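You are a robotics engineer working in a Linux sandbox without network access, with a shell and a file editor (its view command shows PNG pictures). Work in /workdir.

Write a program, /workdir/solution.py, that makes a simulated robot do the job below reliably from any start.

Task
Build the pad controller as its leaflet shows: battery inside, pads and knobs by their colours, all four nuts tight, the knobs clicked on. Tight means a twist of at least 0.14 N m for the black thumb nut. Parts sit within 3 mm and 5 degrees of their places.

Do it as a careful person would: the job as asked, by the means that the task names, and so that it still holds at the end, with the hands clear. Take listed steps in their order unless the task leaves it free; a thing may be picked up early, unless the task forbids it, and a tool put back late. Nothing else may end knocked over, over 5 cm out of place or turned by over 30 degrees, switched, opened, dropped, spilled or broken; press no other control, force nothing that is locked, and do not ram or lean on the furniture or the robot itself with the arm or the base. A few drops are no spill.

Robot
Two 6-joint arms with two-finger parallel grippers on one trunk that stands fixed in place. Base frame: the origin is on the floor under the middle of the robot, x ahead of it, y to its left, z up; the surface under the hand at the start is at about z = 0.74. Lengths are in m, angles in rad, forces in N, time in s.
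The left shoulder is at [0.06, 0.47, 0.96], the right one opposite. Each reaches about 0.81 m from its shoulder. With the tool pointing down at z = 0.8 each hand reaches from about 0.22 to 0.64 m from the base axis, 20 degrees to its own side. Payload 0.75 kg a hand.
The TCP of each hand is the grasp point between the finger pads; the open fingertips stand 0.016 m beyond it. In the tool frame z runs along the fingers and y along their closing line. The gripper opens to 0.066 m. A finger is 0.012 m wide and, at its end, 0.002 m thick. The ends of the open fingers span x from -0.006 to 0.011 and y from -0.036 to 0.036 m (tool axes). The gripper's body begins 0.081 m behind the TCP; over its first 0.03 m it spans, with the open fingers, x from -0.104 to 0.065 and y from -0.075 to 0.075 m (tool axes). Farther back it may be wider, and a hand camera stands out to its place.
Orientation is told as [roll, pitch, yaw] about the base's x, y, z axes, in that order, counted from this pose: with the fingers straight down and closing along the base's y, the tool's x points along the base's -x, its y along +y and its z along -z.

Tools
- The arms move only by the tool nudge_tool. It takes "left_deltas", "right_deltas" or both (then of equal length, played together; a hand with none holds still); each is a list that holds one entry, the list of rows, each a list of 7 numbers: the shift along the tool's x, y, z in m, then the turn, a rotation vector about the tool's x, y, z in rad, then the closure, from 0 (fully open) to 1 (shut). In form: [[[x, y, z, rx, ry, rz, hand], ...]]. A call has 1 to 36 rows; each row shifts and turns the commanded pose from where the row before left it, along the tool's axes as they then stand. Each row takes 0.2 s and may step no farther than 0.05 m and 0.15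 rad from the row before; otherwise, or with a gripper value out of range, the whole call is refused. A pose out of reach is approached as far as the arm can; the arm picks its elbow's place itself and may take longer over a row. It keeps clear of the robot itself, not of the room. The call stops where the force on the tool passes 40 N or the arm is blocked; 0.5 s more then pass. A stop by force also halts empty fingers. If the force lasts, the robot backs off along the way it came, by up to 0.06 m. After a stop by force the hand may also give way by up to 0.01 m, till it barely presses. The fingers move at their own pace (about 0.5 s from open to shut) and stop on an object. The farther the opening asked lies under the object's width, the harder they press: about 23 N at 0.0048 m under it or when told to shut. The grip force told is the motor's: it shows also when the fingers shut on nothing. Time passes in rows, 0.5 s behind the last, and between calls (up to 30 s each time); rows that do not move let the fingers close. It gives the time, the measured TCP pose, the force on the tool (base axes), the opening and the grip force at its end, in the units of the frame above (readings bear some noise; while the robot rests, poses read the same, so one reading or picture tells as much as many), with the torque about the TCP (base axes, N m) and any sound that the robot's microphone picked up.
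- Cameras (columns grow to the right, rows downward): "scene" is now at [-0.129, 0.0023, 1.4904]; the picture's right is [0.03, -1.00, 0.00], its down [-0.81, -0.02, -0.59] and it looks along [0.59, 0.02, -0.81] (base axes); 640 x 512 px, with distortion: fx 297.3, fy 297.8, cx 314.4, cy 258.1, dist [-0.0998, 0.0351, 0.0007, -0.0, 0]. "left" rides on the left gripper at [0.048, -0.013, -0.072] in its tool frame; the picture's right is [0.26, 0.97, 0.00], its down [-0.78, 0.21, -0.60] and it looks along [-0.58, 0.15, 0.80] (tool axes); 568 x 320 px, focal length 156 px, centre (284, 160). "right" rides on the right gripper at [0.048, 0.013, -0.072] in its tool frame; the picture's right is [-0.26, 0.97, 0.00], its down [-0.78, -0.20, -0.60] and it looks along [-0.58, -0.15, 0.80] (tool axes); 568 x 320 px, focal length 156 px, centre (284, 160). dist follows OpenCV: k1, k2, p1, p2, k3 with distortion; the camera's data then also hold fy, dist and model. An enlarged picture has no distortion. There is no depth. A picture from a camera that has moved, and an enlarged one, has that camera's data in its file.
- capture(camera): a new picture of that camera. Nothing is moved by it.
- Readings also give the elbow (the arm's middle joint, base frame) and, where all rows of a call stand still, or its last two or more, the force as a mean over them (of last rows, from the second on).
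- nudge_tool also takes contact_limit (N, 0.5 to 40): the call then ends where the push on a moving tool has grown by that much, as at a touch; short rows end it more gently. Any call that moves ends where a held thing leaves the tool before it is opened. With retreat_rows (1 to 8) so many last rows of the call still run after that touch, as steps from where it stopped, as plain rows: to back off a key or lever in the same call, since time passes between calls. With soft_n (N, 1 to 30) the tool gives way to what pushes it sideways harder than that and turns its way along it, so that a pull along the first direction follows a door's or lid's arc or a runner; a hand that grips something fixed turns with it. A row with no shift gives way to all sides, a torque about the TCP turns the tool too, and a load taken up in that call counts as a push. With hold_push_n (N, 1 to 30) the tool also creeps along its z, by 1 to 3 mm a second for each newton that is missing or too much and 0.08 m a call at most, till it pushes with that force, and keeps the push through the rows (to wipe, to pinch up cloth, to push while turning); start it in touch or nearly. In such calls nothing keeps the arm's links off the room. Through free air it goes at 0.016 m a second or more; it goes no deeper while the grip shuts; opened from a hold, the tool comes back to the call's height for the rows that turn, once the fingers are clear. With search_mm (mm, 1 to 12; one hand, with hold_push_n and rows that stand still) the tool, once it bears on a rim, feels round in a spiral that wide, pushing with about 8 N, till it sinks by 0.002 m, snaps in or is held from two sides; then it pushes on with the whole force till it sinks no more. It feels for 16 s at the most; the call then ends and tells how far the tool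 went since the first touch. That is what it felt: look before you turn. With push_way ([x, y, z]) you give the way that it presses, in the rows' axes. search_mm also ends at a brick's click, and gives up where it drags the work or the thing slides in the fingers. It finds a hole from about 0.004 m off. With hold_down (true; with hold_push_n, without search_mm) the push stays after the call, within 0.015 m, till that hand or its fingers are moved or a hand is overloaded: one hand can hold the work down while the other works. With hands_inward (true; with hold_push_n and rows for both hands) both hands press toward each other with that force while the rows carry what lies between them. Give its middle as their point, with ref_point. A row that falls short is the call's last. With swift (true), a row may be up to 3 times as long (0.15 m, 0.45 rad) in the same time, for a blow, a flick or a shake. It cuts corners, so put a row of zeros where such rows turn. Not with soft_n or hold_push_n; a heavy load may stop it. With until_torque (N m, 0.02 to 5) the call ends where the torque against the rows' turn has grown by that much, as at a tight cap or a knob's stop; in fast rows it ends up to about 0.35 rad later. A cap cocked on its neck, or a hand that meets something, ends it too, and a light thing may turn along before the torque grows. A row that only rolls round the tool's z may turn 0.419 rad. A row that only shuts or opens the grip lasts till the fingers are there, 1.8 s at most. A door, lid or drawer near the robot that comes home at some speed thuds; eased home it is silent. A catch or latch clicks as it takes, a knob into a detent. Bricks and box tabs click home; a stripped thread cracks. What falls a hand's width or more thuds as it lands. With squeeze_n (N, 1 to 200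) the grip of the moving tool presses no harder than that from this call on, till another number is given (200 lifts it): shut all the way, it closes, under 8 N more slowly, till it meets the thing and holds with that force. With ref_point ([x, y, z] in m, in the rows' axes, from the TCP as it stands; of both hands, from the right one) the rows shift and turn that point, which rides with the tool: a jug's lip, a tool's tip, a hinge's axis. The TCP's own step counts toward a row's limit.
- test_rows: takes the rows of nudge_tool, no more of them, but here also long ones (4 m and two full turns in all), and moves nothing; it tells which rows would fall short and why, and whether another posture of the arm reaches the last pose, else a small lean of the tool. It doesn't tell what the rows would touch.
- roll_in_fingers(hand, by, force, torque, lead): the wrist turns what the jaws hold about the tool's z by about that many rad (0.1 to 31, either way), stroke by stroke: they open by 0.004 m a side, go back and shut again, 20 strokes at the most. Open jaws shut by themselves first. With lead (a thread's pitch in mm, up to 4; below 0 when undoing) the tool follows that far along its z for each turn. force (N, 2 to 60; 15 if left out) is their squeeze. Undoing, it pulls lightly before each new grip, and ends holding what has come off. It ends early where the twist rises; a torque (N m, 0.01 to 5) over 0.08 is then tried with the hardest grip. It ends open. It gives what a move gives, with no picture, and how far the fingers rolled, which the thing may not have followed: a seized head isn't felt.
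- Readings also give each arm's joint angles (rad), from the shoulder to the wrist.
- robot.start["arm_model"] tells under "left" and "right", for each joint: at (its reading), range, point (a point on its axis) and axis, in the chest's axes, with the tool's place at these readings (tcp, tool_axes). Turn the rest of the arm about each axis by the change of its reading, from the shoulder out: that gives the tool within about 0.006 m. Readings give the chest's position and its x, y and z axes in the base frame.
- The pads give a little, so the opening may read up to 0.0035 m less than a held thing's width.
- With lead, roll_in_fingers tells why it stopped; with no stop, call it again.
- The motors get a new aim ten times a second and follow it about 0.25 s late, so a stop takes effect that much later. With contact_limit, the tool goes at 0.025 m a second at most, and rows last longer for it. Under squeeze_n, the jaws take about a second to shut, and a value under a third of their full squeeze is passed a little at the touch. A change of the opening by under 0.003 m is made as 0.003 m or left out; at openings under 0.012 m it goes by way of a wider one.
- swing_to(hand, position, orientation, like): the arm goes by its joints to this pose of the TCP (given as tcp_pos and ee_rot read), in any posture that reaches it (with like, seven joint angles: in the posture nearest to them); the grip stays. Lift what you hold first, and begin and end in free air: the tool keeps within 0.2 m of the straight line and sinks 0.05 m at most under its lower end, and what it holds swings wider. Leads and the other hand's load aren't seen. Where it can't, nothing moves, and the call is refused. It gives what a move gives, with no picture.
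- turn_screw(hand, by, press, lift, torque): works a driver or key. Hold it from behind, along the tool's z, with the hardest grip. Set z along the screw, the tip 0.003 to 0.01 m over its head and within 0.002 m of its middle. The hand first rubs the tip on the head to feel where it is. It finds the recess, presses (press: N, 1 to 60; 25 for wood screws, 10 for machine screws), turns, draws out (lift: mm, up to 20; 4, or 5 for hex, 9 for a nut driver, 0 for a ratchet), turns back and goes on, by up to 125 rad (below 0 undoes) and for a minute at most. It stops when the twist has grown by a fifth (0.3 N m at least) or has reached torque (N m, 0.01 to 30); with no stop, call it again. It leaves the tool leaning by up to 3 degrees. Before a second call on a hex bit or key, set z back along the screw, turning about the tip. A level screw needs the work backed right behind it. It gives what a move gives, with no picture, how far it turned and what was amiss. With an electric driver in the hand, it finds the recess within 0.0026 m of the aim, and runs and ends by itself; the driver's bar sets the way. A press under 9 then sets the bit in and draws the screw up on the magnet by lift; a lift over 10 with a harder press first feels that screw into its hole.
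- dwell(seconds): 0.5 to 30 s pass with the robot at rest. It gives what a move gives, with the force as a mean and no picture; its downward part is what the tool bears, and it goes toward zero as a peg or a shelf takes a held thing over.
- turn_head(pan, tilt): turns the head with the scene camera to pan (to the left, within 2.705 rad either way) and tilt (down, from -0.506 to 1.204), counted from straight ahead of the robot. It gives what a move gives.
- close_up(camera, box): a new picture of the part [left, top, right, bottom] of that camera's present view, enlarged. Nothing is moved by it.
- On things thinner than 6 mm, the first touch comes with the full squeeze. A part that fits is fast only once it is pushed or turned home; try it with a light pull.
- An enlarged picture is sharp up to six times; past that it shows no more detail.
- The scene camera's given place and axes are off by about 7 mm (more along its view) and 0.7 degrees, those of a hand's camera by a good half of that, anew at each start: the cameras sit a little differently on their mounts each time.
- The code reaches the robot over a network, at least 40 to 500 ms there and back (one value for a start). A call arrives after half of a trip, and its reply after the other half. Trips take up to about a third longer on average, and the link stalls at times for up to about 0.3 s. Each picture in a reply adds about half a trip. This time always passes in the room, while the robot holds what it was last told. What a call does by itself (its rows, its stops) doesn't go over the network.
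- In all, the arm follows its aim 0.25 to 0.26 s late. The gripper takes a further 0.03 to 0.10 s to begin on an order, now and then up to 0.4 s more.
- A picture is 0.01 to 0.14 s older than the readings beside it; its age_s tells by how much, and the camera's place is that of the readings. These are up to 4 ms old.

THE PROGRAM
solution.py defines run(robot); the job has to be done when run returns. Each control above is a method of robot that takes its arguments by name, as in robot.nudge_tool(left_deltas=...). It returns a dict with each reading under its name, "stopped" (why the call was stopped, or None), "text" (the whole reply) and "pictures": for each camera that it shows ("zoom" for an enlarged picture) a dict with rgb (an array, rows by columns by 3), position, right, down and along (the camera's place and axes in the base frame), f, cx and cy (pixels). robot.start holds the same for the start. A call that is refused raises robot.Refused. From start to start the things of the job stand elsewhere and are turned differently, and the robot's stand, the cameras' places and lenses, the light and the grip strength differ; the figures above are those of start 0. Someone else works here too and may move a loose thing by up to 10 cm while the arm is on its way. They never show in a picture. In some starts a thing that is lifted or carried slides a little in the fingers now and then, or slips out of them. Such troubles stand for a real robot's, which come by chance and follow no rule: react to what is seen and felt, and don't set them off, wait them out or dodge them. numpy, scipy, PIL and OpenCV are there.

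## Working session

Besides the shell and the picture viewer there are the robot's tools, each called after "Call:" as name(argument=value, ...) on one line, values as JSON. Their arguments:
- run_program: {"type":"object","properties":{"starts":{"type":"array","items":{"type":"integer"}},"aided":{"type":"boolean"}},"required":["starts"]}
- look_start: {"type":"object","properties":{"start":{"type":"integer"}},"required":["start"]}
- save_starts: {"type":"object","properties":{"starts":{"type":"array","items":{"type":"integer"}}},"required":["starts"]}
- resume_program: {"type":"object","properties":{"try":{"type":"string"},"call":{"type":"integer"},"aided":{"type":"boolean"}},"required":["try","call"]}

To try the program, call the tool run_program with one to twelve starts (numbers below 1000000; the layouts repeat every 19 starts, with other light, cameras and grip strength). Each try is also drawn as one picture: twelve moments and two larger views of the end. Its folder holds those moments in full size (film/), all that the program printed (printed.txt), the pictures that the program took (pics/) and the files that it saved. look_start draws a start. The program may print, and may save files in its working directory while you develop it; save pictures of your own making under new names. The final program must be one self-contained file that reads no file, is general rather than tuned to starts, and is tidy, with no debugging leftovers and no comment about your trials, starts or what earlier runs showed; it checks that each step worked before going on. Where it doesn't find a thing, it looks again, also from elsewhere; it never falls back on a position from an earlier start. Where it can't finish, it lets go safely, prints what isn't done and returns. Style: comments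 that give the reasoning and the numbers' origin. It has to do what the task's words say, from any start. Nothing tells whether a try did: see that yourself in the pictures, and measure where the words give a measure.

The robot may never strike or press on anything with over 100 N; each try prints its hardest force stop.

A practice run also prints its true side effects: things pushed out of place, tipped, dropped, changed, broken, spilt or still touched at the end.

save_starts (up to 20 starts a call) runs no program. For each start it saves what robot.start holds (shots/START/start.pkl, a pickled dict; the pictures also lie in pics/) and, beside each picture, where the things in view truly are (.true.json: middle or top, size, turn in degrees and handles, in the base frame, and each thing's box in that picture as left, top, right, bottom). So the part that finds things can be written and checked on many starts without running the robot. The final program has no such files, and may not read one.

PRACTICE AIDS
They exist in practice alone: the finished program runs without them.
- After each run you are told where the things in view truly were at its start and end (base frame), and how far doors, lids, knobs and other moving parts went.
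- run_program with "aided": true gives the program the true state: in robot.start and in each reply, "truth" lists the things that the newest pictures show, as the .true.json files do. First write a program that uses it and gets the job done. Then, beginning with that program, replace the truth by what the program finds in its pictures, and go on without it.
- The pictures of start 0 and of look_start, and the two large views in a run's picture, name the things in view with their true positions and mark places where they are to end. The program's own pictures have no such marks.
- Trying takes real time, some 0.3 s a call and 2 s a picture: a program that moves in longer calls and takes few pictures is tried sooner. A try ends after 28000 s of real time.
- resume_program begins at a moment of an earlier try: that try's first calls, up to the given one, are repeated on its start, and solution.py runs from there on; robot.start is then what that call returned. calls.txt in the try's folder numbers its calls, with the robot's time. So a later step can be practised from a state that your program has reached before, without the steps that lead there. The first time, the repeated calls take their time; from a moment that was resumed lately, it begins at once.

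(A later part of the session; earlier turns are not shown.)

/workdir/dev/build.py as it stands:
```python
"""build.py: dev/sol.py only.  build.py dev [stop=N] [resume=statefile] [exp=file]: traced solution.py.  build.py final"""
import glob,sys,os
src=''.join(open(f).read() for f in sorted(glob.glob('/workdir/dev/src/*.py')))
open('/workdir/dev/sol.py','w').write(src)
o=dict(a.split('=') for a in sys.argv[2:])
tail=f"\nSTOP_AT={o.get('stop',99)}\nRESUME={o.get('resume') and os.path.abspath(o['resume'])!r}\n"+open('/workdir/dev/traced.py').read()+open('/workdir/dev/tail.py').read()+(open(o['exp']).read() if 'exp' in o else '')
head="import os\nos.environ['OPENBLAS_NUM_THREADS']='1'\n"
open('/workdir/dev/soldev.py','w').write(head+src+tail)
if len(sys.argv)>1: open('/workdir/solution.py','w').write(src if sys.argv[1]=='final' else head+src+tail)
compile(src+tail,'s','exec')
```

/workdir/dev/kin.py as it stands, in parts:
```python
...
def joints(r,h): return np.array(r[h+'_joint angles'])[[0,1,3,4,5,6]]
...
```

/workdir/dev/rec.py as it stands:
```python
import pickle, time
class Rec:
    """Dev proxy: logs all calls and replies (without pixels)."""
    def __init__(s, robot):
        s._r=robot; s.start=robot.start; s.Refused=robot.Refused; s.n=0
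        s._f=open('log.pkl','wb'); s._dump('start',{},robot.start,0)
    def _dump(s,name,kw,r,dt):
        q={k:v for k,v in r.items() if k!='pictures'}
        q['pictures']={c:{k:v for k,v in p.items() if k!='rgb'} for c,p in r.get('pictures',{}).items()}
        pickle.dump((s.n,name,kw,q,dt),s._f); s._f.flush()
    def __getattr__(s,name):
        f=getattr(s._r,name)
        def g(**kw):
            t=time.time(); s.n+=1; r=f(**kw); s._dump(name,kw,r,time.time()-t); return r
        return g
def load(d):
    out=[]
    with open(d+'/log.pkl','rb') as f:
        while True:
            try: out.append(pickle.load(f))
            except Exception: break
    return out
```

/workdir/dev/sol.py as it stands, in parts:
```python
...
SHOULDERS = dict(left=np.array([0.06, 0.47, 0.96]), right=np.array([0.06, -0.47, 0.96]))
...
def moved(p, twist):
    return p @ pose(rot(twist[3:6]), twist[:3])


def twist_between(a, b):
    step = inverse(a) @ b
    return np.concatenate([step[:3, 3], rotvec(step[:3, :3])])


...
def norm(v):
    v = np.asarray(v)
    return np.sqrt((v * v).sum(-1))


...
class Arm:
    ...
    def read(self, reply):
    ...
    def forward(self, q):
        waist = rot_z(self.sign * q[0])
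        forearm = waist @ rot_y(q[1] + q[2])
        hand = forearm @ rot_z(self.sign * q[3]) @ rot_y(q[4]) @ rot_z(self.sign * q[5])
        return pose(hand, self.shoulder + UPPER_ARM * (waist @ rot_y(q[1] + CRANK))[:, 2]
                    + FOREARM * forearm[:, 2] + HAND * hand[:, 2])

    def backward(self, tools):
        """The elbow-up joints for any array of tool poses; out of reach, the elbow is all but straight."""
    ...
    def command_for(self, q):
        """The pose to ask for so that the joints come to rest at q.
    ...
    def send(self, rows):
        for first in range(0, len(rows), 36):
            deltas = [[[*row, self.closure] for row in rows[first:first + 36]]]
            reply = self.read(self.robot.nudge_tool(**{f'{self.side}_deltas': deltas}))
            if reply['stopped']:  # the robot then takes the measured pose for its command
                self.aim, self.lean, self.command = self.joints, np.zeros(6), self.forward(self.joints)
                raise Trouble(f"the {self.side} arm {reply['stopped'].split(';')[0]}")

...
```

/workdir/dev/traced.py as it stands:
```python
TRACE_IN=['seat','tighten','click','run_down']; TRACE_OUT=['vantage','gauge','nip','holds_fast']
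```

```bash
cd /workdir && python - <<'E'
import sys,glob; sys.path.insert(0,'dev')
from rec import load
import numpy as np
np.set_printoptions(precision=1,suppress=True,linewidth=200)
rows=[]
for d in sorted(glob.glob('runs/022_*')):
    prev=None
    for n,name,kw,q,_ in load(d):
        if name=='nudge_tool':
            side=list(kw)[0].split('_')[0]; R=np.array(kw[side+'_deltas'][0])
            if prev and len(R)>6:
                e0,e1=prev[side+'_joint angles'][3],q[side+'_joint angles'][3]
                if e0<1.15: rows.append((e0,e1,d[-6:],n,side,len(R),R[0,6],prev[side+'_finger_gap'],np.linalg.norm(R[2:6,:3],axis=1)*1e3,prev[side+'_contact_force'],bool(q['stopped'])))
            prev=q
for r in sorted(rows,key=lambda r:r[0]):
    if r[6]==1 or r[0]<0.8: print(*r)
E
```

```text
0.401 2.0 start2 992 right 23 0.0 0.0656 [24.1 21.3 25.  28.2] [-1.6, -3.8, -1.0] False
0.478 0.468 start2 953 right 14 0.5757575757575757 0.0283 [0. 0. 0. 0.] [-2.6, -4.7, -0.5] False
0.513 0.504 start2 922 right 14 0.5757575757575757 0.0278 [0. 0. 0. 0.] [-2.0, -4.0, -0.7] False
0.525 0.513 start2 894 right 14 0.5757575757575757 0.0283 [0. 0. 0. 0.] [-1.9, -4.5, -0.1] False
0.531 0.609 start9 37 right 17 0.0 0.066 [ 8.8  2.8  4.7 18.7] [3.6, 0.3, 1.3] False
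0.541 1.993 start2 49 right 14 0.0 0.0659 [27.3 30.9 37.2 41.5] [4.3, 1.1, 1.2] False
0.541 0.538 start2 885 right 10 1.0 0.0194 [0. 0. 0. 0.] [-3.1, -6.3, 2.7] False
0.545 0.56 start2 850 right 14 0.5757575757575757 0.0283 [0. 0. 0. 0.] [-0.4, -2.7, -1.1] False
0.55 0.559 start2 873 right 14 0.5757575757575757 0.0283 [0. 0. 0. 0.] [1.2, 2.8, -0.6] False
0.565 0.578 start2 859 right 14 1.0 0.0198 [0. 0. 0. 0.] [2.2, 2.3, 6.4] False
0.565 1.15 start9 45 right 17 0.0 0.066 [9.2 4.5 5.4 2.9] [-10.6, -6.3, -0.4] False
0.571 0.564 start2 870 right 14 1.0 0.0196 [0. 0. 0. 0.] [1.5, 3.5, 12.1] False
0.572 1.993 start6 394 left 23 0.3030303030303031 0.0661 [17.  13.2 15.5 17.5] [2.8, -3.8, -1.1] False
0.588 0.59 start2 862 right 14 0.5757575757575757 0.0278 [0. 0. 0. 0.] [-1.2, -2.5, -0.5] False
0.588 1.962 start4 29 left 34 0.0 0.0655 [17.1 13.  15.  16.8] [-3.6, 2.0, 0.5] False
0.593 1.955 start1 48 right 13 0.0 0.0658 [29.  33.3 40.  44.1] [4.0, 1.6, 0.9] False
0.597 1.168 start2 45 right 17 0.0 0.0659 [9.3 4.8 5.7 3.2] [-3.5, -2.1, 0.6] False
0.597 0.628 start4 25 left 19 0.0 0.0655 [11.4  2.9  3.5  4. ] [-10.7, 3.6, 0.4] False
0.599 0.574 start2 847 right 14 1.0 0.0194 [0. 0. 0. 0.] [0.2, 0.7, 6.4] False
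0.604 1.977 start8 49 right 13 0.0 0.0659 [28.6 33.2 39.8 43.7] [-10.8, -2.6, -0.4] False
0.609 1.321 start9 39 right 17 0.0 0.066 [9.  5.8 3.4 3.4] [-2.5, 0.1, 0.3] False
0.611 1.986 start2 1702 right 29 0.0 0.066 [22.8 27.7 33.  37.4] [-1.0, -2.5, -2.2] False
0.611 0.646 start4 21 left 18 0.0 0.0655 [10.6  4.9  3.   3. ] [2.4, -1.4, 1.0] False
0.614 1.332 start2 39 right 17 0.0 0.0659 [9.5 6.5 3.9 3.9] [-4.1, -1.3, -0.8] False
0.628 0.803 start3 37 right 19 0.0 0.0659 [8.5 2.8 3.4 3.8] [-8.4, -4.6, -0.9] False
0.628 0.588 start4 27 left 18 0.0 0.0655 [6.1 4.9 2.9 2.9] [10.3, -4.6, -0.1] False
0.632 1.311 start8 45 right 17 0.0 0.0659 [9.1 6.7 4.  4. ] [-9.1, -3.8, -0.6] False
0.637 1.941 start5 50 right 14 0.0 0.0659 [28.  31.7 38.  42.2] [-8.5, -3.9, -1.4] False
0.646 0.597 start4 23 left 26 0.0 0.0655 [2.9 3.8 1.1 1.3] [0.8, -0.5, -0.4] False
0.648 1.068 start2 607 right 7 1.0 0.006 [27.4 34.5 25.   2.1] [2.2, 4.6, -0.5] False
0.651 1.957 start1 200 right 36 0.0 0.0658 [11.2 11.8 13.7 15.3] [-1.3, -1.1, -3.0] False
0.658 1.478 start8 39 right 17 0.0 0.0659 [9.4 7.3 4.3 4.3] [7.2, 0.7, 1.1] False
0.66 2.002 start7 48 right 13 0.0 0.0659 [27.3 31.3 37.6 41.3] [-10.2, -1.6, -1.4] False
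0.668 1.937 start4 48 right 13 0.0 0.0655 [26.9 30.6 36.8 40.5] [-4.5, 0.0, 0.9] False
0.688 1.607 start6 837 right 14 0.3787878787878788 0.0658 [24.7 31.3 37.7 41.8] [1.2, 1.4, -2.5] False
0.693 0.827 start5 24 left 25 0.0 0.0657 [3.4 2.4 2.6 6.5] [3.4, -4.9, 0.9] False
0.696 1.335 start5 46 right 17 0.0 0.0659 [8.8 6.9 4.1 4.1] [-3.5, -3.1, -0.1] False
0.698 0.824 start1 167 right 13 1.0 0.0031 [19.6 25.2 30.5 33.6] [1.4, 1.3, -7.6] True
0.702 1.993 start2 550 right 30 0.0 0.0659 [10.1 10.2 11.7 13.1] [-1.7, -0.4, -2.2] False
0.702 1.489 start4 38 right 17 0.0 0.0655 [9.  7.3 4.3 4.3] [-2.0, 0.3, -0.1] False
0.702 1.333 start4 44 right 17 0.0 0.0655 [9.1 6.4 3.8 3.8] [-7.2, -2.0, -1.0] False
0.702 1.478 start5 40 right 17 0.0 0.0659 [9.2 7.3 4.3 4.3] [-10.3, -4.0, 0.1] False
0.705 1.775 start9 282 left 15 0.3030303030303031 0.066 [12.7 17.8 21.5 24.1] [0.8, -0.9, -3.2] False
0.707 0.724 start6 731 right 14 1.0 0.0194 [0. 0. 0. 0.] [2.1, 5.5, 8.5] False
0.71 0.716 start6 770 right 14 0.5757575757575757 0.0284 [0. 0. 0. 0.] [-0.2, 0.3, 0.2] False
0.712 1.473 start2 564 right 36 1.0 0.006 [7.8 6.1 6.9 7.6] [0.5, 0.4, -5.5] False
0.712 0.714 start6 747 right 14 0.5757575757575757 0.0278 [0. 0. 0. 0.] [0.5, 0.6, 0.0] False
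0.712 1.623 start9 419 left 32 0.3030303030303031 0.066 [16.4 19.7 23.2 13.1] [-0.1, -0.4, -2.3] False
0.714 1.356 start9 307 left 33 0.3030303030303031 0.066 [ 9.6 10.8 12.5 14.1] [7.1, -11.5, -1.5] False
0.719 0.714 start6 744 right 14 1.0 0.0197 [0. 0. 0. 0.] [3.6, 6.1, 8.2] False
0.719 1.986 start7 30 left 14 0.0 0.0659 [26.5 30.6 36.9 41.1] [-8.6, 5.4, -0.7] False
0.719 2.103 start9 389 left 16 0.3030303030303031 0.066 [20.6 25.6 30.8 34.6] [6.3, -7.7, -2.7] False
0.721 1.47 start2 510 right 36 1.0 0.006 [7.5 6.1 6.8 7.5] [-0.1, 0.6, -4.5] False
0.728 0.723 start6 779 right 14 0.5757575757575757 0.0278 [0. 0. 0. 0.] [-0.7, 0.9, -0.3] False
0.73 0.745 start6 787 right 9 1.0 0.0197 [0. 0. 0. 0.] [-4.0, -8.5, 3.3] False
0.731 0.763 start3 47 right 25 0.0 0.0659 [11.9  2.4  1.6  1.5] [-8.5, -4.5, -0.6] False
0.731 0.719 start6 756 right 14 0.5757575757575757 0.0278 [0. 0. 0. 0.] [0.8, 0.2, 0.8] False
0.731 0.716 start6 767 right 14 1.0 0.0194 [0. 0. 0. 0.] [-3.8, -6.1, 0.2] False
0.733 0.731 start3 45 right 18 0.0 0.0659 [9. 5. 3. 3.] [-0.5, -0.3, 1.0] False
0.733 0.738 start6 734 right 14 0.5757575757575757 0.0284 [0. 0. 0. 0.] [0.5, 0.8, -0.2] False
0.733 0.731 start6 753 right 14 1.0 0.0197 [0. 0. 0. 0.] [-2.5, -3.7, 2.8] False
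0.742 0.752 start1 197 right 13 1.0 0.0031 [19.4 25.  30.1 33.2] [5.0, 3.7, -6.3] True
0.742 0.611 start4 19 left 18 0.0 0.0655 [8.2 2.6 3.1 3.5] [-10.5, 5.4, -1.4] False
0.742 0.728 start6 797 right 14 0.5757575757575757 0.0278 [0. 0. 0. 0.] [-0.3, 1.0, 0.2] False
0.749 1.95 start8 30 left 13 0.0 0.0659 [27.5 32.3 38.8 42.7] [-2.3, 1.3, 0.6] False
0.75 0.735 start6 776 right 14 1.0 0.0197 [0. 0. 0. 0.] [-1.0, -0.9, 3.0] False
0.754 1.386 start2 179 left 11 1.0 0.0027 [20.3 26.8 31.5 33. ] [4.1, -4.1, -8.0] False
0.754 2.033 start5 30 left 36 0.0 0.0657 [21.2 19.4 22.6 25.5] [-0.7, 1.3, 0.6] False
0.763 1.965 start3 49 right 15 0.0 0.0659 [25.1 30.  36.1 40.4] [6.3, 2.3, -1.1] False
0.763 1.974 start8 298 right 16 0.0 0.0659 [26.7 30.7 36.8 42.3] [4.7, 1.5, -1.8] False
0.764 1.944 start6 48 right 13 0.0 0.0658 [27.7 31.5 37.8 41.6] [-6.9, -1.2, -0.5] False
0.766 1.963 start3 30 left 12 0.0 0.0659 [28.2 33.6 40.3 43.8] [-8.5, 1.6, -0.5] False
0.771 1.976 start8 236 right 16 0.0 0.0659 [23.4 31.2 37.3 42.7] [6.7, 3.6, -2.1] False
0.773 1.981 start8 208 right 16 0.0 0.0659 [24.4 30.8 37.2 42.7] [10.8, 4.9, -2.2] False
0.784 1.97 start8 328 right 16 0.0 0.0659 [25.5 30.9 37.  42.5] [5.4, 3.2, -1.4] False
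0.787 1.887 start1 217 right 13 1.0 0.0031 [19.5 24.8 29.8 32.9] [3.7, 2.4, -7.6] False
0.791 1.963 start8 358 right 16 0.0 0.0659 [24.  30.6 36.8 42.4] [-2.3, -2.0, -1.0] False
0.792 0.754 start5 28 left 33 0.0 0.0657 [11.3  2.3  2.7  3.1] [-1.0, 0.6, -0.1] False
0.817 0.908 start8 343 right 15 1.0 0.003 [17.7 21.7 26.  29.1] [1.5, 1.9, -8.1] True
0.819 0.901 start8 313 right 15 1.0 0.003 [17.7 21.5 25.8 28.8] [1.6, 0.9, -6.9] True
0.819 0.918 start9 227 left 8 1.0 0.0122 [24.9 33.  33.  22.6] [-6.1, 7.0, -0.3] False
0.826 0.932 start8 223 right 15 1.0 0.003 [17.5 21.5 25.8 28.8] [12.5, 6.7, -8.0] True
0.829 0.859 start8 285 right 16 1.0 0.0026 [ 4.1 17.7 21.5 25.8] [14.3, 9.0, -10.0] True
0.838 1.473 start9 168 left 14 1.0 0.0026 [18.7 23.5 28.3 31.5] [5.4, -3.3, -8.9] False
0.848 0.951 start8 255 right 15 1.0 0.003 [17.5 21.5 25.8 28.9] [2.3, 2.7, -7.5] True
0.873 0.983 start8 195 right 15 1.0 0.003 [17.5 21.2 25.5 28.4] [0.5, 0.1, -7.6] True
0.885 0.719 start2 539 right 36 1.0 0.006 [7.  6.1 6.9 7.6] [2.6, 1.7, -3.9] False
0.885 0.986 start8 160 right 15 1.0 0.003 [17.1 21.1 25.3 28.3] [2.0, 1.0, -7.1] True
0.89 1.808 start3 228 left 13 1.0 0.0027 [14.  17.5 21.1 23.2] [2.9, -1.4, -8.7] False
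0.892 0.986 start3 143 left 14 1.0 0.0027 [12.6 15.2 18.3 20.4] [3.1, -2.1, -8.2] True
0.892 1.016 start3 172 left 14 1.0 0.0027 [12.4 15.1 18.2 20.3] [6.7, -3.3, -7.5] True
0.897 1.011 start3 200 left 13 1.0 0.0027 [13.8 17.2 20.7 22.8] [1.7, -0.9, -7.5] True
0.909 1.588 start6 684 right 8 1.0 0.0197 [22.5 32.3 32.3 22.1] [3.0, 2.3, -3.5] False
0.93 1.503 start7 808 right 36 1.0 0.0061 [11.7 10.9 12.7 14.3] [1.6, 0.6, -4.6] False
0.934 1.016 start2 236 left 8 1.0 0.0122 [24.5 32.4 32.1 27. ] [-4.9, 6.5, -1.8] False
0.935 1.557 start3 255 left 23 1.0 0.0252 [ 3.8  9.4  8.8 10.3] [1.5, -1.4, -3.1] False
0.937 0.953 start6 227 left 8 1.0 0.0122 [23.8 32.5 32.4 26.3] [-4.6, 5.9, -1.8] False
0.944 1.511 start7 713 right 36 1.0 0.0061 [11.9 11.1 12.8 14.3] [7.8, 1.0, -3.8] False
0.948 1.972 start6 140 right 26 1.0 0.0252 [7.7 7.4 8.6 9.6] [6.0, 6.4, -3.3] False
0.953 1.613 start7 764 right 36 1.0 0.0046 [11.5 10.6 12.2 13.6] [1.1, -0.5, -4.6] False
0.958 1.506 start7 670 right 36 1.0 0.0061 [ 3.6 11.4 11.1 12.8] [2.6, 0.8, -4.2] False
0.979 1.492 start7 625 right 36 1.0 0.0044 [11.8 10.9 12.6 14.1] [2.7, -0.5, -4.7] False
0.981 1.278 start7 335 left 36 1.0 0.0239 [3.8 3.6 1.3 1.4] [1.4, -2.3, -3.1] False
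0.981 1.496 start7 583 right 36 1.0 0.0061 [11.6 10.9 12.6 14.1] [1.2, 0.7, -5.0] False
0.984 1.686 start6 168 left 12 1.0 0.0026 [19.7 25.4 30.4 32.9] [1.6, -0.9, -7.1] False
1.021 1.447 start7 236 left 8 1.0 0.0122 [24.7 33.4 33.4 22.9] [1.0, -0.1, -1.5] False
1.025 1.501 start7 541 right 36 1.0 0.0046 [ 3.6 11.4 11.  12.6] [2.8, 0.1, -4.2] False
1.038 1.525 start5 166 left 13 1.0 0.0027 [19.5 24.6 29.7 32.8] [1.5, -1.6, -9.1] False
1.047 1.021 start7 234 left 30 1.0 0.0122 [3.3 9.7 8.2 9.5] [3.6, -1.9, -5.5] False
1.052 1.508 start7 176 right 13 1.0 0.0027 [20.5 25.  30.2 33.3] [6.9, 5.8, -6.8] False
1.054 1.929 start7 60 left 11 1.0 0.0241 [19.  25.7 30.4 32. ] [-0.7, -0.9, -3.9] False
1.054 1.456 start9 483 right 32 1.0 0.0059 [3.8 9.1 6.3 7.2] [-0.2, 0.2, -4.3] False
1.066 1.913 start1 59 right 13 1.0 0.024 [19.9 25.4 30.6 33.7] [-0.4, 0.0, -3.4] False
1.066 1.442 start9 128 right 14 1.0 0.0205 [19.3 23.4 28.2 31.4] [0.3, -0.3, -2.4] False
1.089 1.098 start2 1087 left 14 1.0 0.0194 [0. 0. 0. 0.] [1.9, -1.4, 4.6] False
1.093 1.1 start2 1111 left 14 1.0 0.0198 [0. 0. 0. 0.] [-2.5, 1.5, 6.6] False
1.094 1.431 start6 483 right 32 1.0 0.0061 [3.4 7.7 6.7 7.6] [1.7, 1.3, -3.5] True
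1.107 1.517 start1 121 left 13 1.0 0.0139 [21.4 25.9 31.2 34.4] [-0.1, 0.9, -3.1] False
1.108 0.648 start2 605 right 8 1.0 0.006 [21.6 25.5 25.3 17.2] [-0.7, 0.7, -4.8] False
1.11 1.112 start2 1121 left 14 1.0 0.0194 [0. 0. 0. 0.] [-0.9, 2.6, 5.0] False
1.11 1.951 start5 145 right 18 1.0 0.0139 [18.8 21.4 25.5 28.8] [0.3, 1.0, -3.3] False
1.114 1.108 start2 1096 left 14 1.0 0.0196 [0. 0. 0. 0.] [0.5, 0.5, 8.2] False
1.122 1.126 start6 903 left 14 1.0 0.0197 [0. 0. 0. 0.] [-1.0, 0.6, 5.7] False
1.124 1.782 start8 58 right 19 1.0 0.0241 [10.3 10.6 12.6 14.3] [-0.3, -0.5, -3.6] False
1.126 1.817 start7 82 left 16 1.0 0.0239 [13.1 14.8 17.8 20.1] [1.6, -2.5, -3.2] False
1.126 1.991 start9 77 right 14 1.0 0.0191 [18.4 22.4 27.  30.1] [2.1, 2.4, -4.2] False
1.133 1.545 start3 383 left 12 1.0 0.0241 [ 3.4 20.3 25.9 30.5] [1.1, -1.5, -3.2] False
1.134 1.134 start6 936 left 14 1.0 0.0197 [0. 0. 0. 0.] [-1.2, 1.1, 5.2] False
1.136 1.14 start6 924 left 14 1.0 0.0194 [0. 0. 0. 0.] [0.8, -0.8, 7.4] False
1.138 2.122 start1 100 right 24 1.0 0.024 [10.5 10.  11.7 13.2] [0.8, 1.9, -2.4] False
1.138 1.136 start6 893 left 14 1.0 0.0194 [0. 0. 0. 0.] [1.5, -2.1, 10.9] False
1.138 1.138 start6 912 left 14 1.0 0.0197 [0. 0. 0. 0.] [3.2, -2.1, 10.8] False
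```

View /workdir/runs/022_start8/film.png

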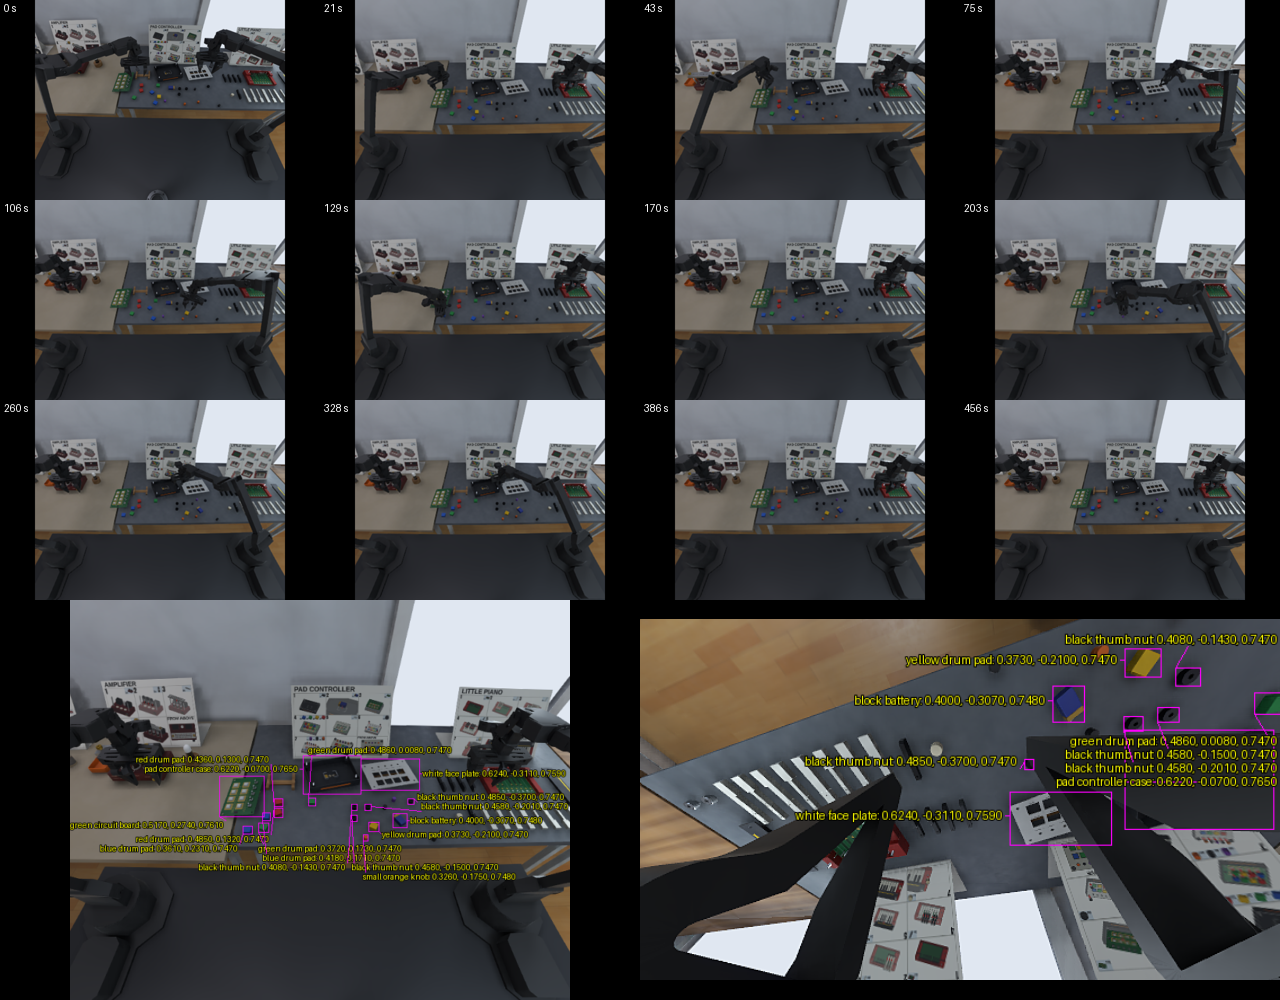

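```bash
cd /workdir && cat > dev/exp/replay.py <<'E'
import sys; sys.path.insert(0,'/workdir/dev')
from rec import load
def _run(robot):
    L={r[0]:r for r in load('/workdir/runs/022_start8')}
    rows=L[160][2]['right_deltas'][0]
    for k,r in enumerate(rows[:8]):
        q=robot.nudge_tool(right_deltas=[[r]])
        print(k,np.array(q['right_tcp_pos'])*1e3,q['right_contact_force'],q['right_torque'],q['right_finger_gap'],q['stopped'])
        if k in(0,2,4): robot.close_up(camera='scene',box=[270,170,430,290])
E
python dev/build.py dev exp=dev/exp/replay.py
```

```text
(no output)
```

Call:
resume_program(try="022_start8", call=159, aided=true)

```text
start 8: the program ran to its end; ended at 237 s after 11 calls; force stops 1, the hardest at 40 N; side effects: pb case is still touched; picture: runs/023_start8/film.png
truly, at the start (base frame, m): pad controller case middle [0.615, -0.068, 0.765], turned -75.0 degrees; block battery middle [0.465, -0.092, 0.748], turned 89.0 degrees; green circuit board middle [0.517, 0.274, 0.761], turned 176.0 degrees; red drum pad middle [0.485, 0.132, 0.747], turned 12.0 degrees; yellow drum pad middle [0.384, 0.0, 0.747], turned -91.0 degrees; green drum pad middle [0.372, 0.173, 0.747], turned -108.0 degrees; blue drum pad middle [0.421, 0.051, 0.747], turned -43.0 degrees; blue drum pad middle [0.332, 0.024, 0.747], turned 152.0 degrees; red drum pad middle [0.436, 0.13, 0.747], turned -66.0 degrees; yellow drum pad middle [0.542, 0.227, 0.748], turned -138.0 degrees; green drum pad middle [0.486, 0.008, 0.747], turned 178.0 degrees; white face plate middle [0.624, -0.311, 0.759], turned -79.0 degrees; black thumb nut middle [0.458, -0.15, 0.747], turned 99.0 degrees; black thumb nut middle [0.408, -0.143, 0.747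], turned 99.0 degrees; black thumb nut middle [0.458, -0.201, 0.747], turned -1.0 degrees; black thumb nut middle [0.485, -0.37, 0.747], turned 67.0 degrees
truly, at the end (base frame, m): pad controller case middle [0.519, -0.065, 0.765], turned -89.0 degrees; block battery middle [0.4, -0.307, 0.748], turned -151.0 degrees; green circuit board middle [0.517, 0.274, 0.761], turned 176.0 degrees; red drum pad middle [0.485, 0.132, 0.747], turned 12.0 degrees; yellow drum pad middle [0.373, -0.21, 0.747], turned -31.0 degrees; green drum pad middle [0.372, 0.173, 0.747], turned -108.0 degrees; blue drum pad middle [0.361, 0.231, 0.747], turned 90.0 degrees; blue drum pad middle [0.418, 0.171, 0.747], turned 179.0 degrees; red drum pad middle [0.436, 0.13, 0.747], turned -66.0 degrees; green drum pad middle [0.433, 0.011, 0.747], turned -179.0 degrees; white face plate middle [0.624, -0.311, 0.759], turned -79.0 degrees; black thumb nut middle [0.437, -0.15, 0.747], turned 114.0 degrees; black thumb nut middle [0.408, -0.143, 0.747], turned 99.0 degrees; black thumb nut middle [0.458, -0.201, 0.747], turned -1.0 degrees; black thumb nut middle [0.485, -0.37, 0.747], turned 67.0 degrees; small orange knob middle [0.326, -0.175, 0.748], turned -92.0 degrees
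0 [ 607.5 -179.1  787.3] [12.9, 6.4, -11.5] [-0.32, -0.22, -0.01] 0.003 None
1 [ 607.6 -179.1  787.8] [16.9, 9.1, -10.1] [-0.4, 0.02, -0.09] 0.003 None
2 [ 595.6 -181.8  773.9] [33.9, 17.5, -11.3] [0.05, 0.25, -0.15] 0.003 None
3 [ 590.4 -182.7  775.9] [-7.2, -3.7, 0.9] [0.11, -0.14, 0.01] 0.0026 stopped in row 1 (right hand): the force on the tool passed its limit at 40 N (the readings are from after the stop); the commanded pose is now the measured one
4 [ 576.4 -186.   773.6] [10.6, 4.3, 0.8] [-0.03, -0.03, -0.17] 0.003 None
5 [ 552.9 -187.3  772.3] [9.9, 2.7, 0.3] [-0.19, 0.11, -0.16] 0.003 None
6 [ 523.4 -182.5  770.5] [9.8, 0.9, 0.9] [-0.14, 0.0, -0.32] 0.003 None
7 [ 490.4 -171.9  769.5] [10.4, 1.1, -0.3] [-0.2, 0.19, -0.23] 0.003 None
calls 11 pics 3 real 8 cpu 0
```

```bash
cd /workdir && cat > dev/lag.py <<'E'
import sys,glob; sys.path.insert(0,'dev')
from rec import load
from sol import *
np.set_printoptions(precision=1,suppress=True,linewidth=200)
class A(Arm):
    def __init__(s,side): s.side=side; s.shoulder=SHOULDERS[side]; s.sign=1 if side=='right' else -1; s.snaps=0
def series(d):
    import pickle
    st=pickle.load(open(f'/workdir/shots/{int(d.split("start")[1])}/start.pkl','rb'))
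    arms={s:A(s) for s in SHOULDERS}; cmd={}
    for s,a in arms.items(): a.read(st); cmd[s]=a.forward(a.joints)
    for n,name,kw,q,_ in load(d):
        if name!='nudge_tool': continue
        s=list(kw)[0].split('_')[0]; a=arms[s]; R=np.array(kw[s+'_deltas'][0]); q0=a.joints; c0=a.backward(cmd[s])
        if n<6 and not hasattr(a,'lean'): a.lean=np.zeros(6); cmd[s]=a.command_for(a.joints)
        for r in R: last=cmd[s]; cmd[s]=moved(cmd[s],r[:6])
        a.read(q)
        if q['stopped']: cmd[s]=a.forward(a.joints); continue
        yield n,s,a,q0,c0,a.backward(cmd[s]),R,q
if __name__=='__main__':
  for d in sorted(glob.glob('runs/022_*')):
    out=[]
    for n,s,a,q0,c0,c,R,q in series(d):
        if R[0,6]==1 and len(R)==2 and c[1]-c0[1]<-0.02 and a.gap>0.001 and a.load(a.joints)[1]>0.8:
            out.append(f"{s[0]} gap{a.gap*1e3:.0f} load{a.load(a.joints)[1]:.2f} cmd{(c[1]-c0[1])*1e3:.0f} got{(a.joints[1]-q0[1])*1e3:.0f} lag{(a.joints[1]-c[1])*1e3:.0f}/{(a.joints[2]-c[2])*1e3:.0f}")
    print(d[-6:],' | '.join(out[:9]))
E
python dev/lag.py
```

```text
start1 r gap24 load0.91 cmd-68 got-34 lag39/23 | r gap14 load0.86 cmd-68 got-35 lag41/17 | r gap24 load0.89 cmd-68 got-38 lag39/22 | l gap14 load0.90 cmd-69 got-39 lag42/5 | r gap18 load0.80 cmd-68 got-40 lag33/25 | r gap3 load0.97 cmd-64 got-16 lag60/19 | r gap3 load0.96 cmd-62 got-21 lag48/-6 | r gap3 load0.96 cmd-65 got-23 lag44/5 | r gap26 load0.87 cmd-68 got-43 lag30/-7
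start2 l gap24 load0.86 cmd-68 got-32 lag40/23 | r gap25 load0.88 cmd-68 got-35 lag45/13 | r gap24 load0.88 cmd-70 got-32 lag50/7 | r gap20 load0.82 cmd-69 got-43 lag34/20 | l gap3 load0.96 cmd-65 got-17 lag52/36 | r gap25 load0.81 cmd-69 got-44 lag36/17 | r gap6 load0.96 cmd-65 got-25 lag49/16 | r gap6 load0.97 cmd-67 got-39 lag49/10 | r gap6 load0.89 cmd-61 got-28 lag46/11
start3 l gap24 load0.87 cmd-68 got-42 lag42/5 | l gap3 load0.94 cmd-66 got-17 lag54/30 | l gap3 load0.94 cmd-64 got-19 lag47/-2 | l gap3 load0.94 cmd-64 got-20 lag48/3 | l gap3 load0.94 cmd-65 got-23 lag45/8 | l gap25 load0.93 cmd-66 got-40 lag42/-8 | l gap12 load0.88 cmd-64 got-28 lag35/2 | l gap24 load0.89 cmd-67 got-38 lag37/-8
start4 r gap14 load0.85 cmd-69 got-40 lag44/6
start5 r gap14 load0.80 cmd-69 got-42 lag43/17 | r gap20 load0.88 cmd-69 got-29 lag48/13 | r gap20 load0.88 cmd-68 got-48 lag32/36 | r gap14 load0.90 cmd-68 got-34 lag40/28 | l gap3 load0.91 cmd-67 got-14 lag62/18
start6 r gap24 load0.87 cmd-68 got-29 lag49/6 | r gap20 load0.84 cmd-68 got-32 lag46/16 | r gap25 load0.93 cmd-67 got-40 lag39/20 | l gap3 load0.92 cmd-68 got-18 lag55/28 | r gap24 load0.80 cmd-68 got-36 lag42/15 | l gap24 load0.85 cmd-69 got-38 lag39/11 | r gap6 load0.90 cmd-66 got-30 lag42/28 | r gap6 load0.83 cmd-67 got-27 lag28/5 | r gap20 load0.94 cmd-69 got-51 lag28/-4
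start7 l gap24 load0.91 cmd-67 got-34 lag48/11 | l gap24 load0.89 cmd-68 got-36 lag43/16 | l gap24 load0.82 cmd-69 got-36 lag46/9 | r gap25 load0.86 cmd-69 got-31 lag49/12 | r gap3 load0.91 cmd-67 got-24 lag56/22 | r gap25 load0.91 cmd-39 got2 lag45/-1 | l gap12 load0.91 cmd-69 got-35 lag43/20 | l gap24 load0.81 cmd-69 got-33 lag50/4 | l gap24 load0.92 cmd-68 got-29 lag45/22
start8 r gap24 load0.89 cmd-68 got-26 lag55/-3 | l gap25 load0.86 cmd-69 got-39 lag45/6 | r gap25 load0.88 cmd-68 got-36 lag47/4 | l gap24 load0.86 cmd-68 got-40 lag45/9 | r gap14 load0.86 cmd-68 got-40 lag42/15 | r gap3 load0.94 cmd-68 got-17 lag63/6 | r gap3 load0.94 cmd-65 got-17 lag47/-1 | r gap3 load0.95 cmd-66 got-22 lag50/-18 | r gap3 load0.95 cmd-66 got-25 lag35/22
start9 r gap19 load0.89 cmd-68 got-34 lag39/24 | r gap19 load0.89 cmd-67 got-36 lag40/24 | r gap20 load0.90 cmd-67 got-35 lag40/25 | r gap14 load0.86 cmd-68 got-44 lag34/25 | l gap3 load0.95 cmd-67 got-18 lag65/8 | l gap24 load0.84 cmd-71 got-40 lag44/-9 | l gap24 load0.84 cmd-69 got-37 lag45/7 | l gap24 load0.85 cmd-72 got-41 lag45/-10 | r gap6 load0.91 cmd-68 got-33 lag45/22
```

```bash
cd /workdir && cat > dev/exp/replay.py <<'E'
def _run(robot):
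    a=Arm.__new__(Arm); a.robot=robot; a.side='right'; a.shoulder=SHOULDERS['right']; a.sign=1; a.snaps=0; a.closure=1.0
    a.read(robot.start); a.lean=np.array([0,-1,0,0,0,0.]); cmd=a.command_for(a.joints); c=a.backward(cmd)
    def go(dq,n=1):
        nonlocal cmd,c
        rows=[]
        for i in range(n):
            c=c+np.array(dq)/n; new=a.forward(c); rows.append(twist_between(cmd,new).tolist()); cmd=new
        a.send(rows)
        print(f'q {a.joints[1:3]*1e3} lag {(a.joints-c)[1:3]*1e3} z {a.forward(a.joints)[2,3]*1e3:.0f} F {a.force}')
    for k in range(7): go([0,-0.012,0,0,0.012,0])
    go([0]*6,10)
    for k in range(3): go([0,0.028,0,0,-0.028,0])
    print('elbow lift')
    for k in range(3): go([0,0,-0.03,0,0.03,0])
    go([0,0,0.09,0,-0.09,0],3)
    for j in range(4):
        print('in')
        go([0,-0.06,0.14,0,-0.08,0],8)
        go([0,-0.06,0,0,0.06,0],4)
        go([0,0.05,0,0,-0.05,0],4)
E
python dev/build.py dev exp=dev/exp/replay.py
```

```text
(no output)
```

Call:
resume_program(try="022_start8", call=159, aided=true)

```text
start 8: the program ran to its end; ended at 236 s after 7 calls; force stops 1, the hardest at 40 N; side effects: pb case is still touched; picture: runs/024_start8/film.png
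truly, at the start (base frame, m): pad controller case middle [0.615, -0.068, 0.765], turned -75.0 degrees; block battery middle [0.465, -0.092, 0.748], turned 89.0 degrees; green circuit board middle [0.517, 0.274, 0.761], turned 176.0 degrees; red drum pad middle [0.485, 0.132, 0.747], turned 12.0 degrees; yellow drum pad middle [0.384, 0.0, 0.747], turned -91.0 degrees; green drum pad middle [0.372, 0.173, 0.747], turned -108.0 degrees; blue drum pad middle [0.421, 0.051, 0.747], turned -43.0 degrees; blue drum pad middle [0.332, 0.024, 0.747], turned 152.0 degrees; red drum pad middle [0.436, 0.13, 0.747], turned -66.0 degrees; yellow drum pad middle [0.542, 0.227, 0.748], turned -138.0 degrees; green drum pad middle [0.486, 0.008, 0.747], turned 178.0 degrees; white face plate middle [0.624, -0.311, 0.759], turned -79.0 degrees; black thumb nut middle [0.458, -0.15, 0.747], turned 99.0 degrees; black thumb nut middle [0.408, -0.143, 0.747], turned 99.0 degrees; black thumb nut middle [0.458, -0.201, 0.747], turned -1.0 degrees; black thumb nut middle [0.485, -0.37, 0.747], turned 67.0 degrees
truly, at the end (base frame, m): pad controller case middle [0.601, -0.076, 0.773], turned -76.0 degrees; block battery middle [0.4, -0.307, 0.748], turned -151.0 degrees; green circuit board middle [0.517, 0.274, 0.761], turned 176.0 degrees; red drum pad middle [0.485, 0.132, 0.747], turned 12.0 degrees; yellow drum pad middle [0.373, -0.21, 0.747], turned -31.0 degrees; green drum pad middle [0.372, 0.173, 0.747], turned -108.0 degrees; blue drum pad middle [0.361, 0.231, 0.747], turned 90.0 degrees; blue drum pad middle [0.418, 0.171, 0.747], turned 179.0 degrees; red drum pad middle [0.436, 0.13, 0.747], turned -66.0 degrees; green drum pad middle [0.486, 0.008, 0.747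], turned 178.0 degrees; white face plate middle [0.624, -0.311, 0.759], turned -79.0 degrees; black thumb nut middle [0.458, -0.15, 0.747], turned 99.0 degrees; black thumb nut middle [0.408, -0.143, 0.747], turned 99.0 degrees; black thumb nut middle [0.458, -0.201, 0.747], turned -1.0 degrees; black thumb nut middle [0.485, -0.37, 0.747], turned 67.0 degrees; small orange knob middle [0.326, -0.175, 0.748], turned -92.0 degrees
q [997.1 883.9] lag [45.8  2.6] z 790 F [ 3.4  2.1 -7.4]
q [994.6 885. ] lag [55.4  3.7] z 791 F [10.3  6.8 -9.6]
q [995.6 882.7] lag [68.3  1.4] z 790 F [ 16.8   8.8 -10.6]
q [993.1 888.4] lag [77.9  7.1] z 790 F [ 22.6  13.5 -12.6]
q [994.3 886.4] lag [91.   5.1] z 789 F [ 25.5  13.7 -13.2]
q [992.8 888.1] lag [101.6   6.8] z 789 F [ 27.8  16.  -15.3]
Traceback (most recent call last):
  File "solution.py", line 2052, in run
    else: _run(robot)
          ~~~~^^^^^^^
  File "solution.py", line 2066, in _run
    for k in range(7): go([0,-0.012,0,0,0.012,0])
                       ~~^^^^^^^^^^^^^^^^^^^^^^^^
  File "solution.py", line 2064, in go
    a.send(rows)
    ~~~~~~^^^^^^
  File "solution.py", line 1005, in send
    raise Trouble(f"the {self.side} arm {reply['stopped'].split(';')[0]}")
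<run_path>.Trouble: the right arm stopped in row 1 (right hand): the force on the tool passed its limit at 40 N (the readings are from after the stop)

calls 7 pics 0 real 4 cpu 0
```

```bash
cd /workdir && python - <<'E'
import re
s=open('dev/exp/replay.py').read()
i=s.index("    for k in range(7)")
s=s[:i]+'''    go([0,0.04,0,0,-0.04,0],3)
    print('elbow lift')
    for k in range(3): go([0,0,-0.04,0,0.04,0])
    go([0,0.01,0.12,0,-0.13,0],3)
    for j in range(4):
        print('in')
        go([0,-0.07-0.03*(j==0),0.14,0,-0.07+0.03*(j==0),0],8)
        go([0,-0.04,0,0,0.04,0],4)
        go([0,0.04,0,0,-0.04,0],4)
'''
open('dev/exp/replay.py','w').write(s)
E
python dev/build.py dev exp=dev/exp/replay.py
```

```text
(no output)
```

Call:
resume_program(try="022_start8", call=159, aided=true)

```text
start 8: the program ran to its end; ended at 255 s after 17 calls; force stops 0; side effects: pb case is still touched; picture: runs/025_start8/film.png
truly, at the start (base frame, m): pad controller case middle [0.615, -0.068, 0.765], turned -75.0 degrees; block battery middle [0.465, -0.092, 0.748], turned 89.0 degrees; green circuit board middle [0.517, 0.274, 0.761], turned 176.0 degrees; red drum pad middle [0.485, 0.132, 0.747], turned 12.0 degrees; yellow drum pad middle [0.384, 0.0, 0.747], turned -91.0 degrees; green drum pad middle [0.372, 0.173, 0.747], turned -108.0 degrees; blue drum pad middle [0.421, 0.051, 0.747], turned -43.0 degrees; blue drum pad middle [0.332, 0.024, 0.747], turned 152.0 degrees; red drum pad middle [0.436, 0.13, 0.747], turned -66.0 degrees; yellow drum pad middle [0.542, 0.227, 0.748], turned -138.0 degrees; green drum pad middle [0.486, 0.008, 0.747], turned 178.0 degrees; white face plate middle [0.624, -0.311, 0.759],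 turned -79.0 degrees; black thumb nut middle [0.458, -0.15, 0.747], turned 99.0 degrees; black thumb nut middle [0.408, -0.143, 0.747], turned 99.0 degrees; black thumb nut middle [0.458, -0.201, 0.747], turned -1.0 degrees; black thumb nut middle [0.485, -0.37, 0.747], turned 67.0 degrees
truly, at the end (base frame, m): pad controller case middle [0.547, -0.1, 0.777], turned -74.0 degrees; block battery middle [0.4, -0.307, 0.748], turned -151.0 degrees; green circuit board middle [0.517, 0.274, 0.761], turned 176.0 degrees; red drum pad middle [0.485, 0.132, 0.747], turned 12.0 degrees; yellow drum pad middle [0.373, -0.21, 0.747], turned -31.0 degrees; green drum pad middle [0.372, 0.173, 0.747], turned -108.0 degrees; blue drum pad middle [0.361, 0.231, 0.747], turned 90.0 degrees; blue drum pad middle [0.418, 0.171, 0.747], turned 179.0 degrees; red drum pad middle [0.436, 0.13, 0.747], turned -66.0 degrees; green drum pad middle [0.475, 0.009, 0.747], turned 153.0 degrees; white face plate middle [0.624, -0.311, 0.759], turned -79.0 degrees; black thumb nut middle [0.458, -0.15, 0.747], turned 99.0 degrees; black thumb nut middle [0.408, -0.143, 0.747], turned 99.0 degrees; black thumb nut middle [0.458, -0.201, 0.747], turned -1.0 degrees; black thumb nut middle [0.485, -0.37, 0.747], turned 67.0 degrees; small orange knob middle [0.326, -0.175, 0.748], turned -92.0 degrees
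q [1003.3  887.2] lag [0.1 5.9] z 788 F [-3.  -1.5 -1.5]
elbow lift
q [1006.2  871.9] lag [ 3.  30.6] z 790 F [-7.4 -2.9 -3.8]
q [1010.4  812.5] lag [ 7.1 11.2] z 805 F [-8.5 -5.5 -3.3]
q [1011.7  778.7] lag [ 8.4 17.3] z 813 F [-6.1 -2.8 -3.3]
q [1008.7  883.3] lag [-4.5  2. ] z 786 F [ 1.3 -0.3 -0.4]
in
q [ 950.7 1019.5] lag [37.4 -1.8] z 779 F [10.7  6.  -6.9]
q [ 906.7 1036.8] lag [33.4 15.5] z 798 F [ 9.1  4.7 -7.6]
q [ 914.1 1035.6] lag [ 0.9 14.3] z 795 F [-5.9 -4.7 -2.3]
in
q [ 881.5 1158.5] lag [38.3 -2.8] z 779 F [ 8.9  4.  -6.8]
q [ 840.  1169.9] lag [36.7  8.6] z 798 F [ 5.6  2.9 -7.5]
q [ 841.9 1168.2] lag [-1.4  6.9] z 799 F [-1.2 -1.7 -1.4]
in
q [ 808.5 1299.9] lag [35.2 -1.4] z 780 F [ 7.9  4.9 -6.7]
q [ 773.5 1302.8] lag [40.3  1.5] z 797 F [ 4.9  3.6 -7.5]
q [ 772.8 1305.2] lag [-0.4  3.9] z 799 F [ 0.1 -1.7 -1.3]
in
q [ 735.  1446.4] lag [31.7  5.1] z 780 F [ 7.1  4.4 -6.8]
q [ 701.  1450.7] lag [37.7  9.4] z 796 F [ 5.7  3.  -8.1]
q [ 700.4 1451.7] lag [-2.9 10.4] z 798 F [ 0.2  0.8 -1.8]
calls 17 pics 0 real 25 cpu 0
```

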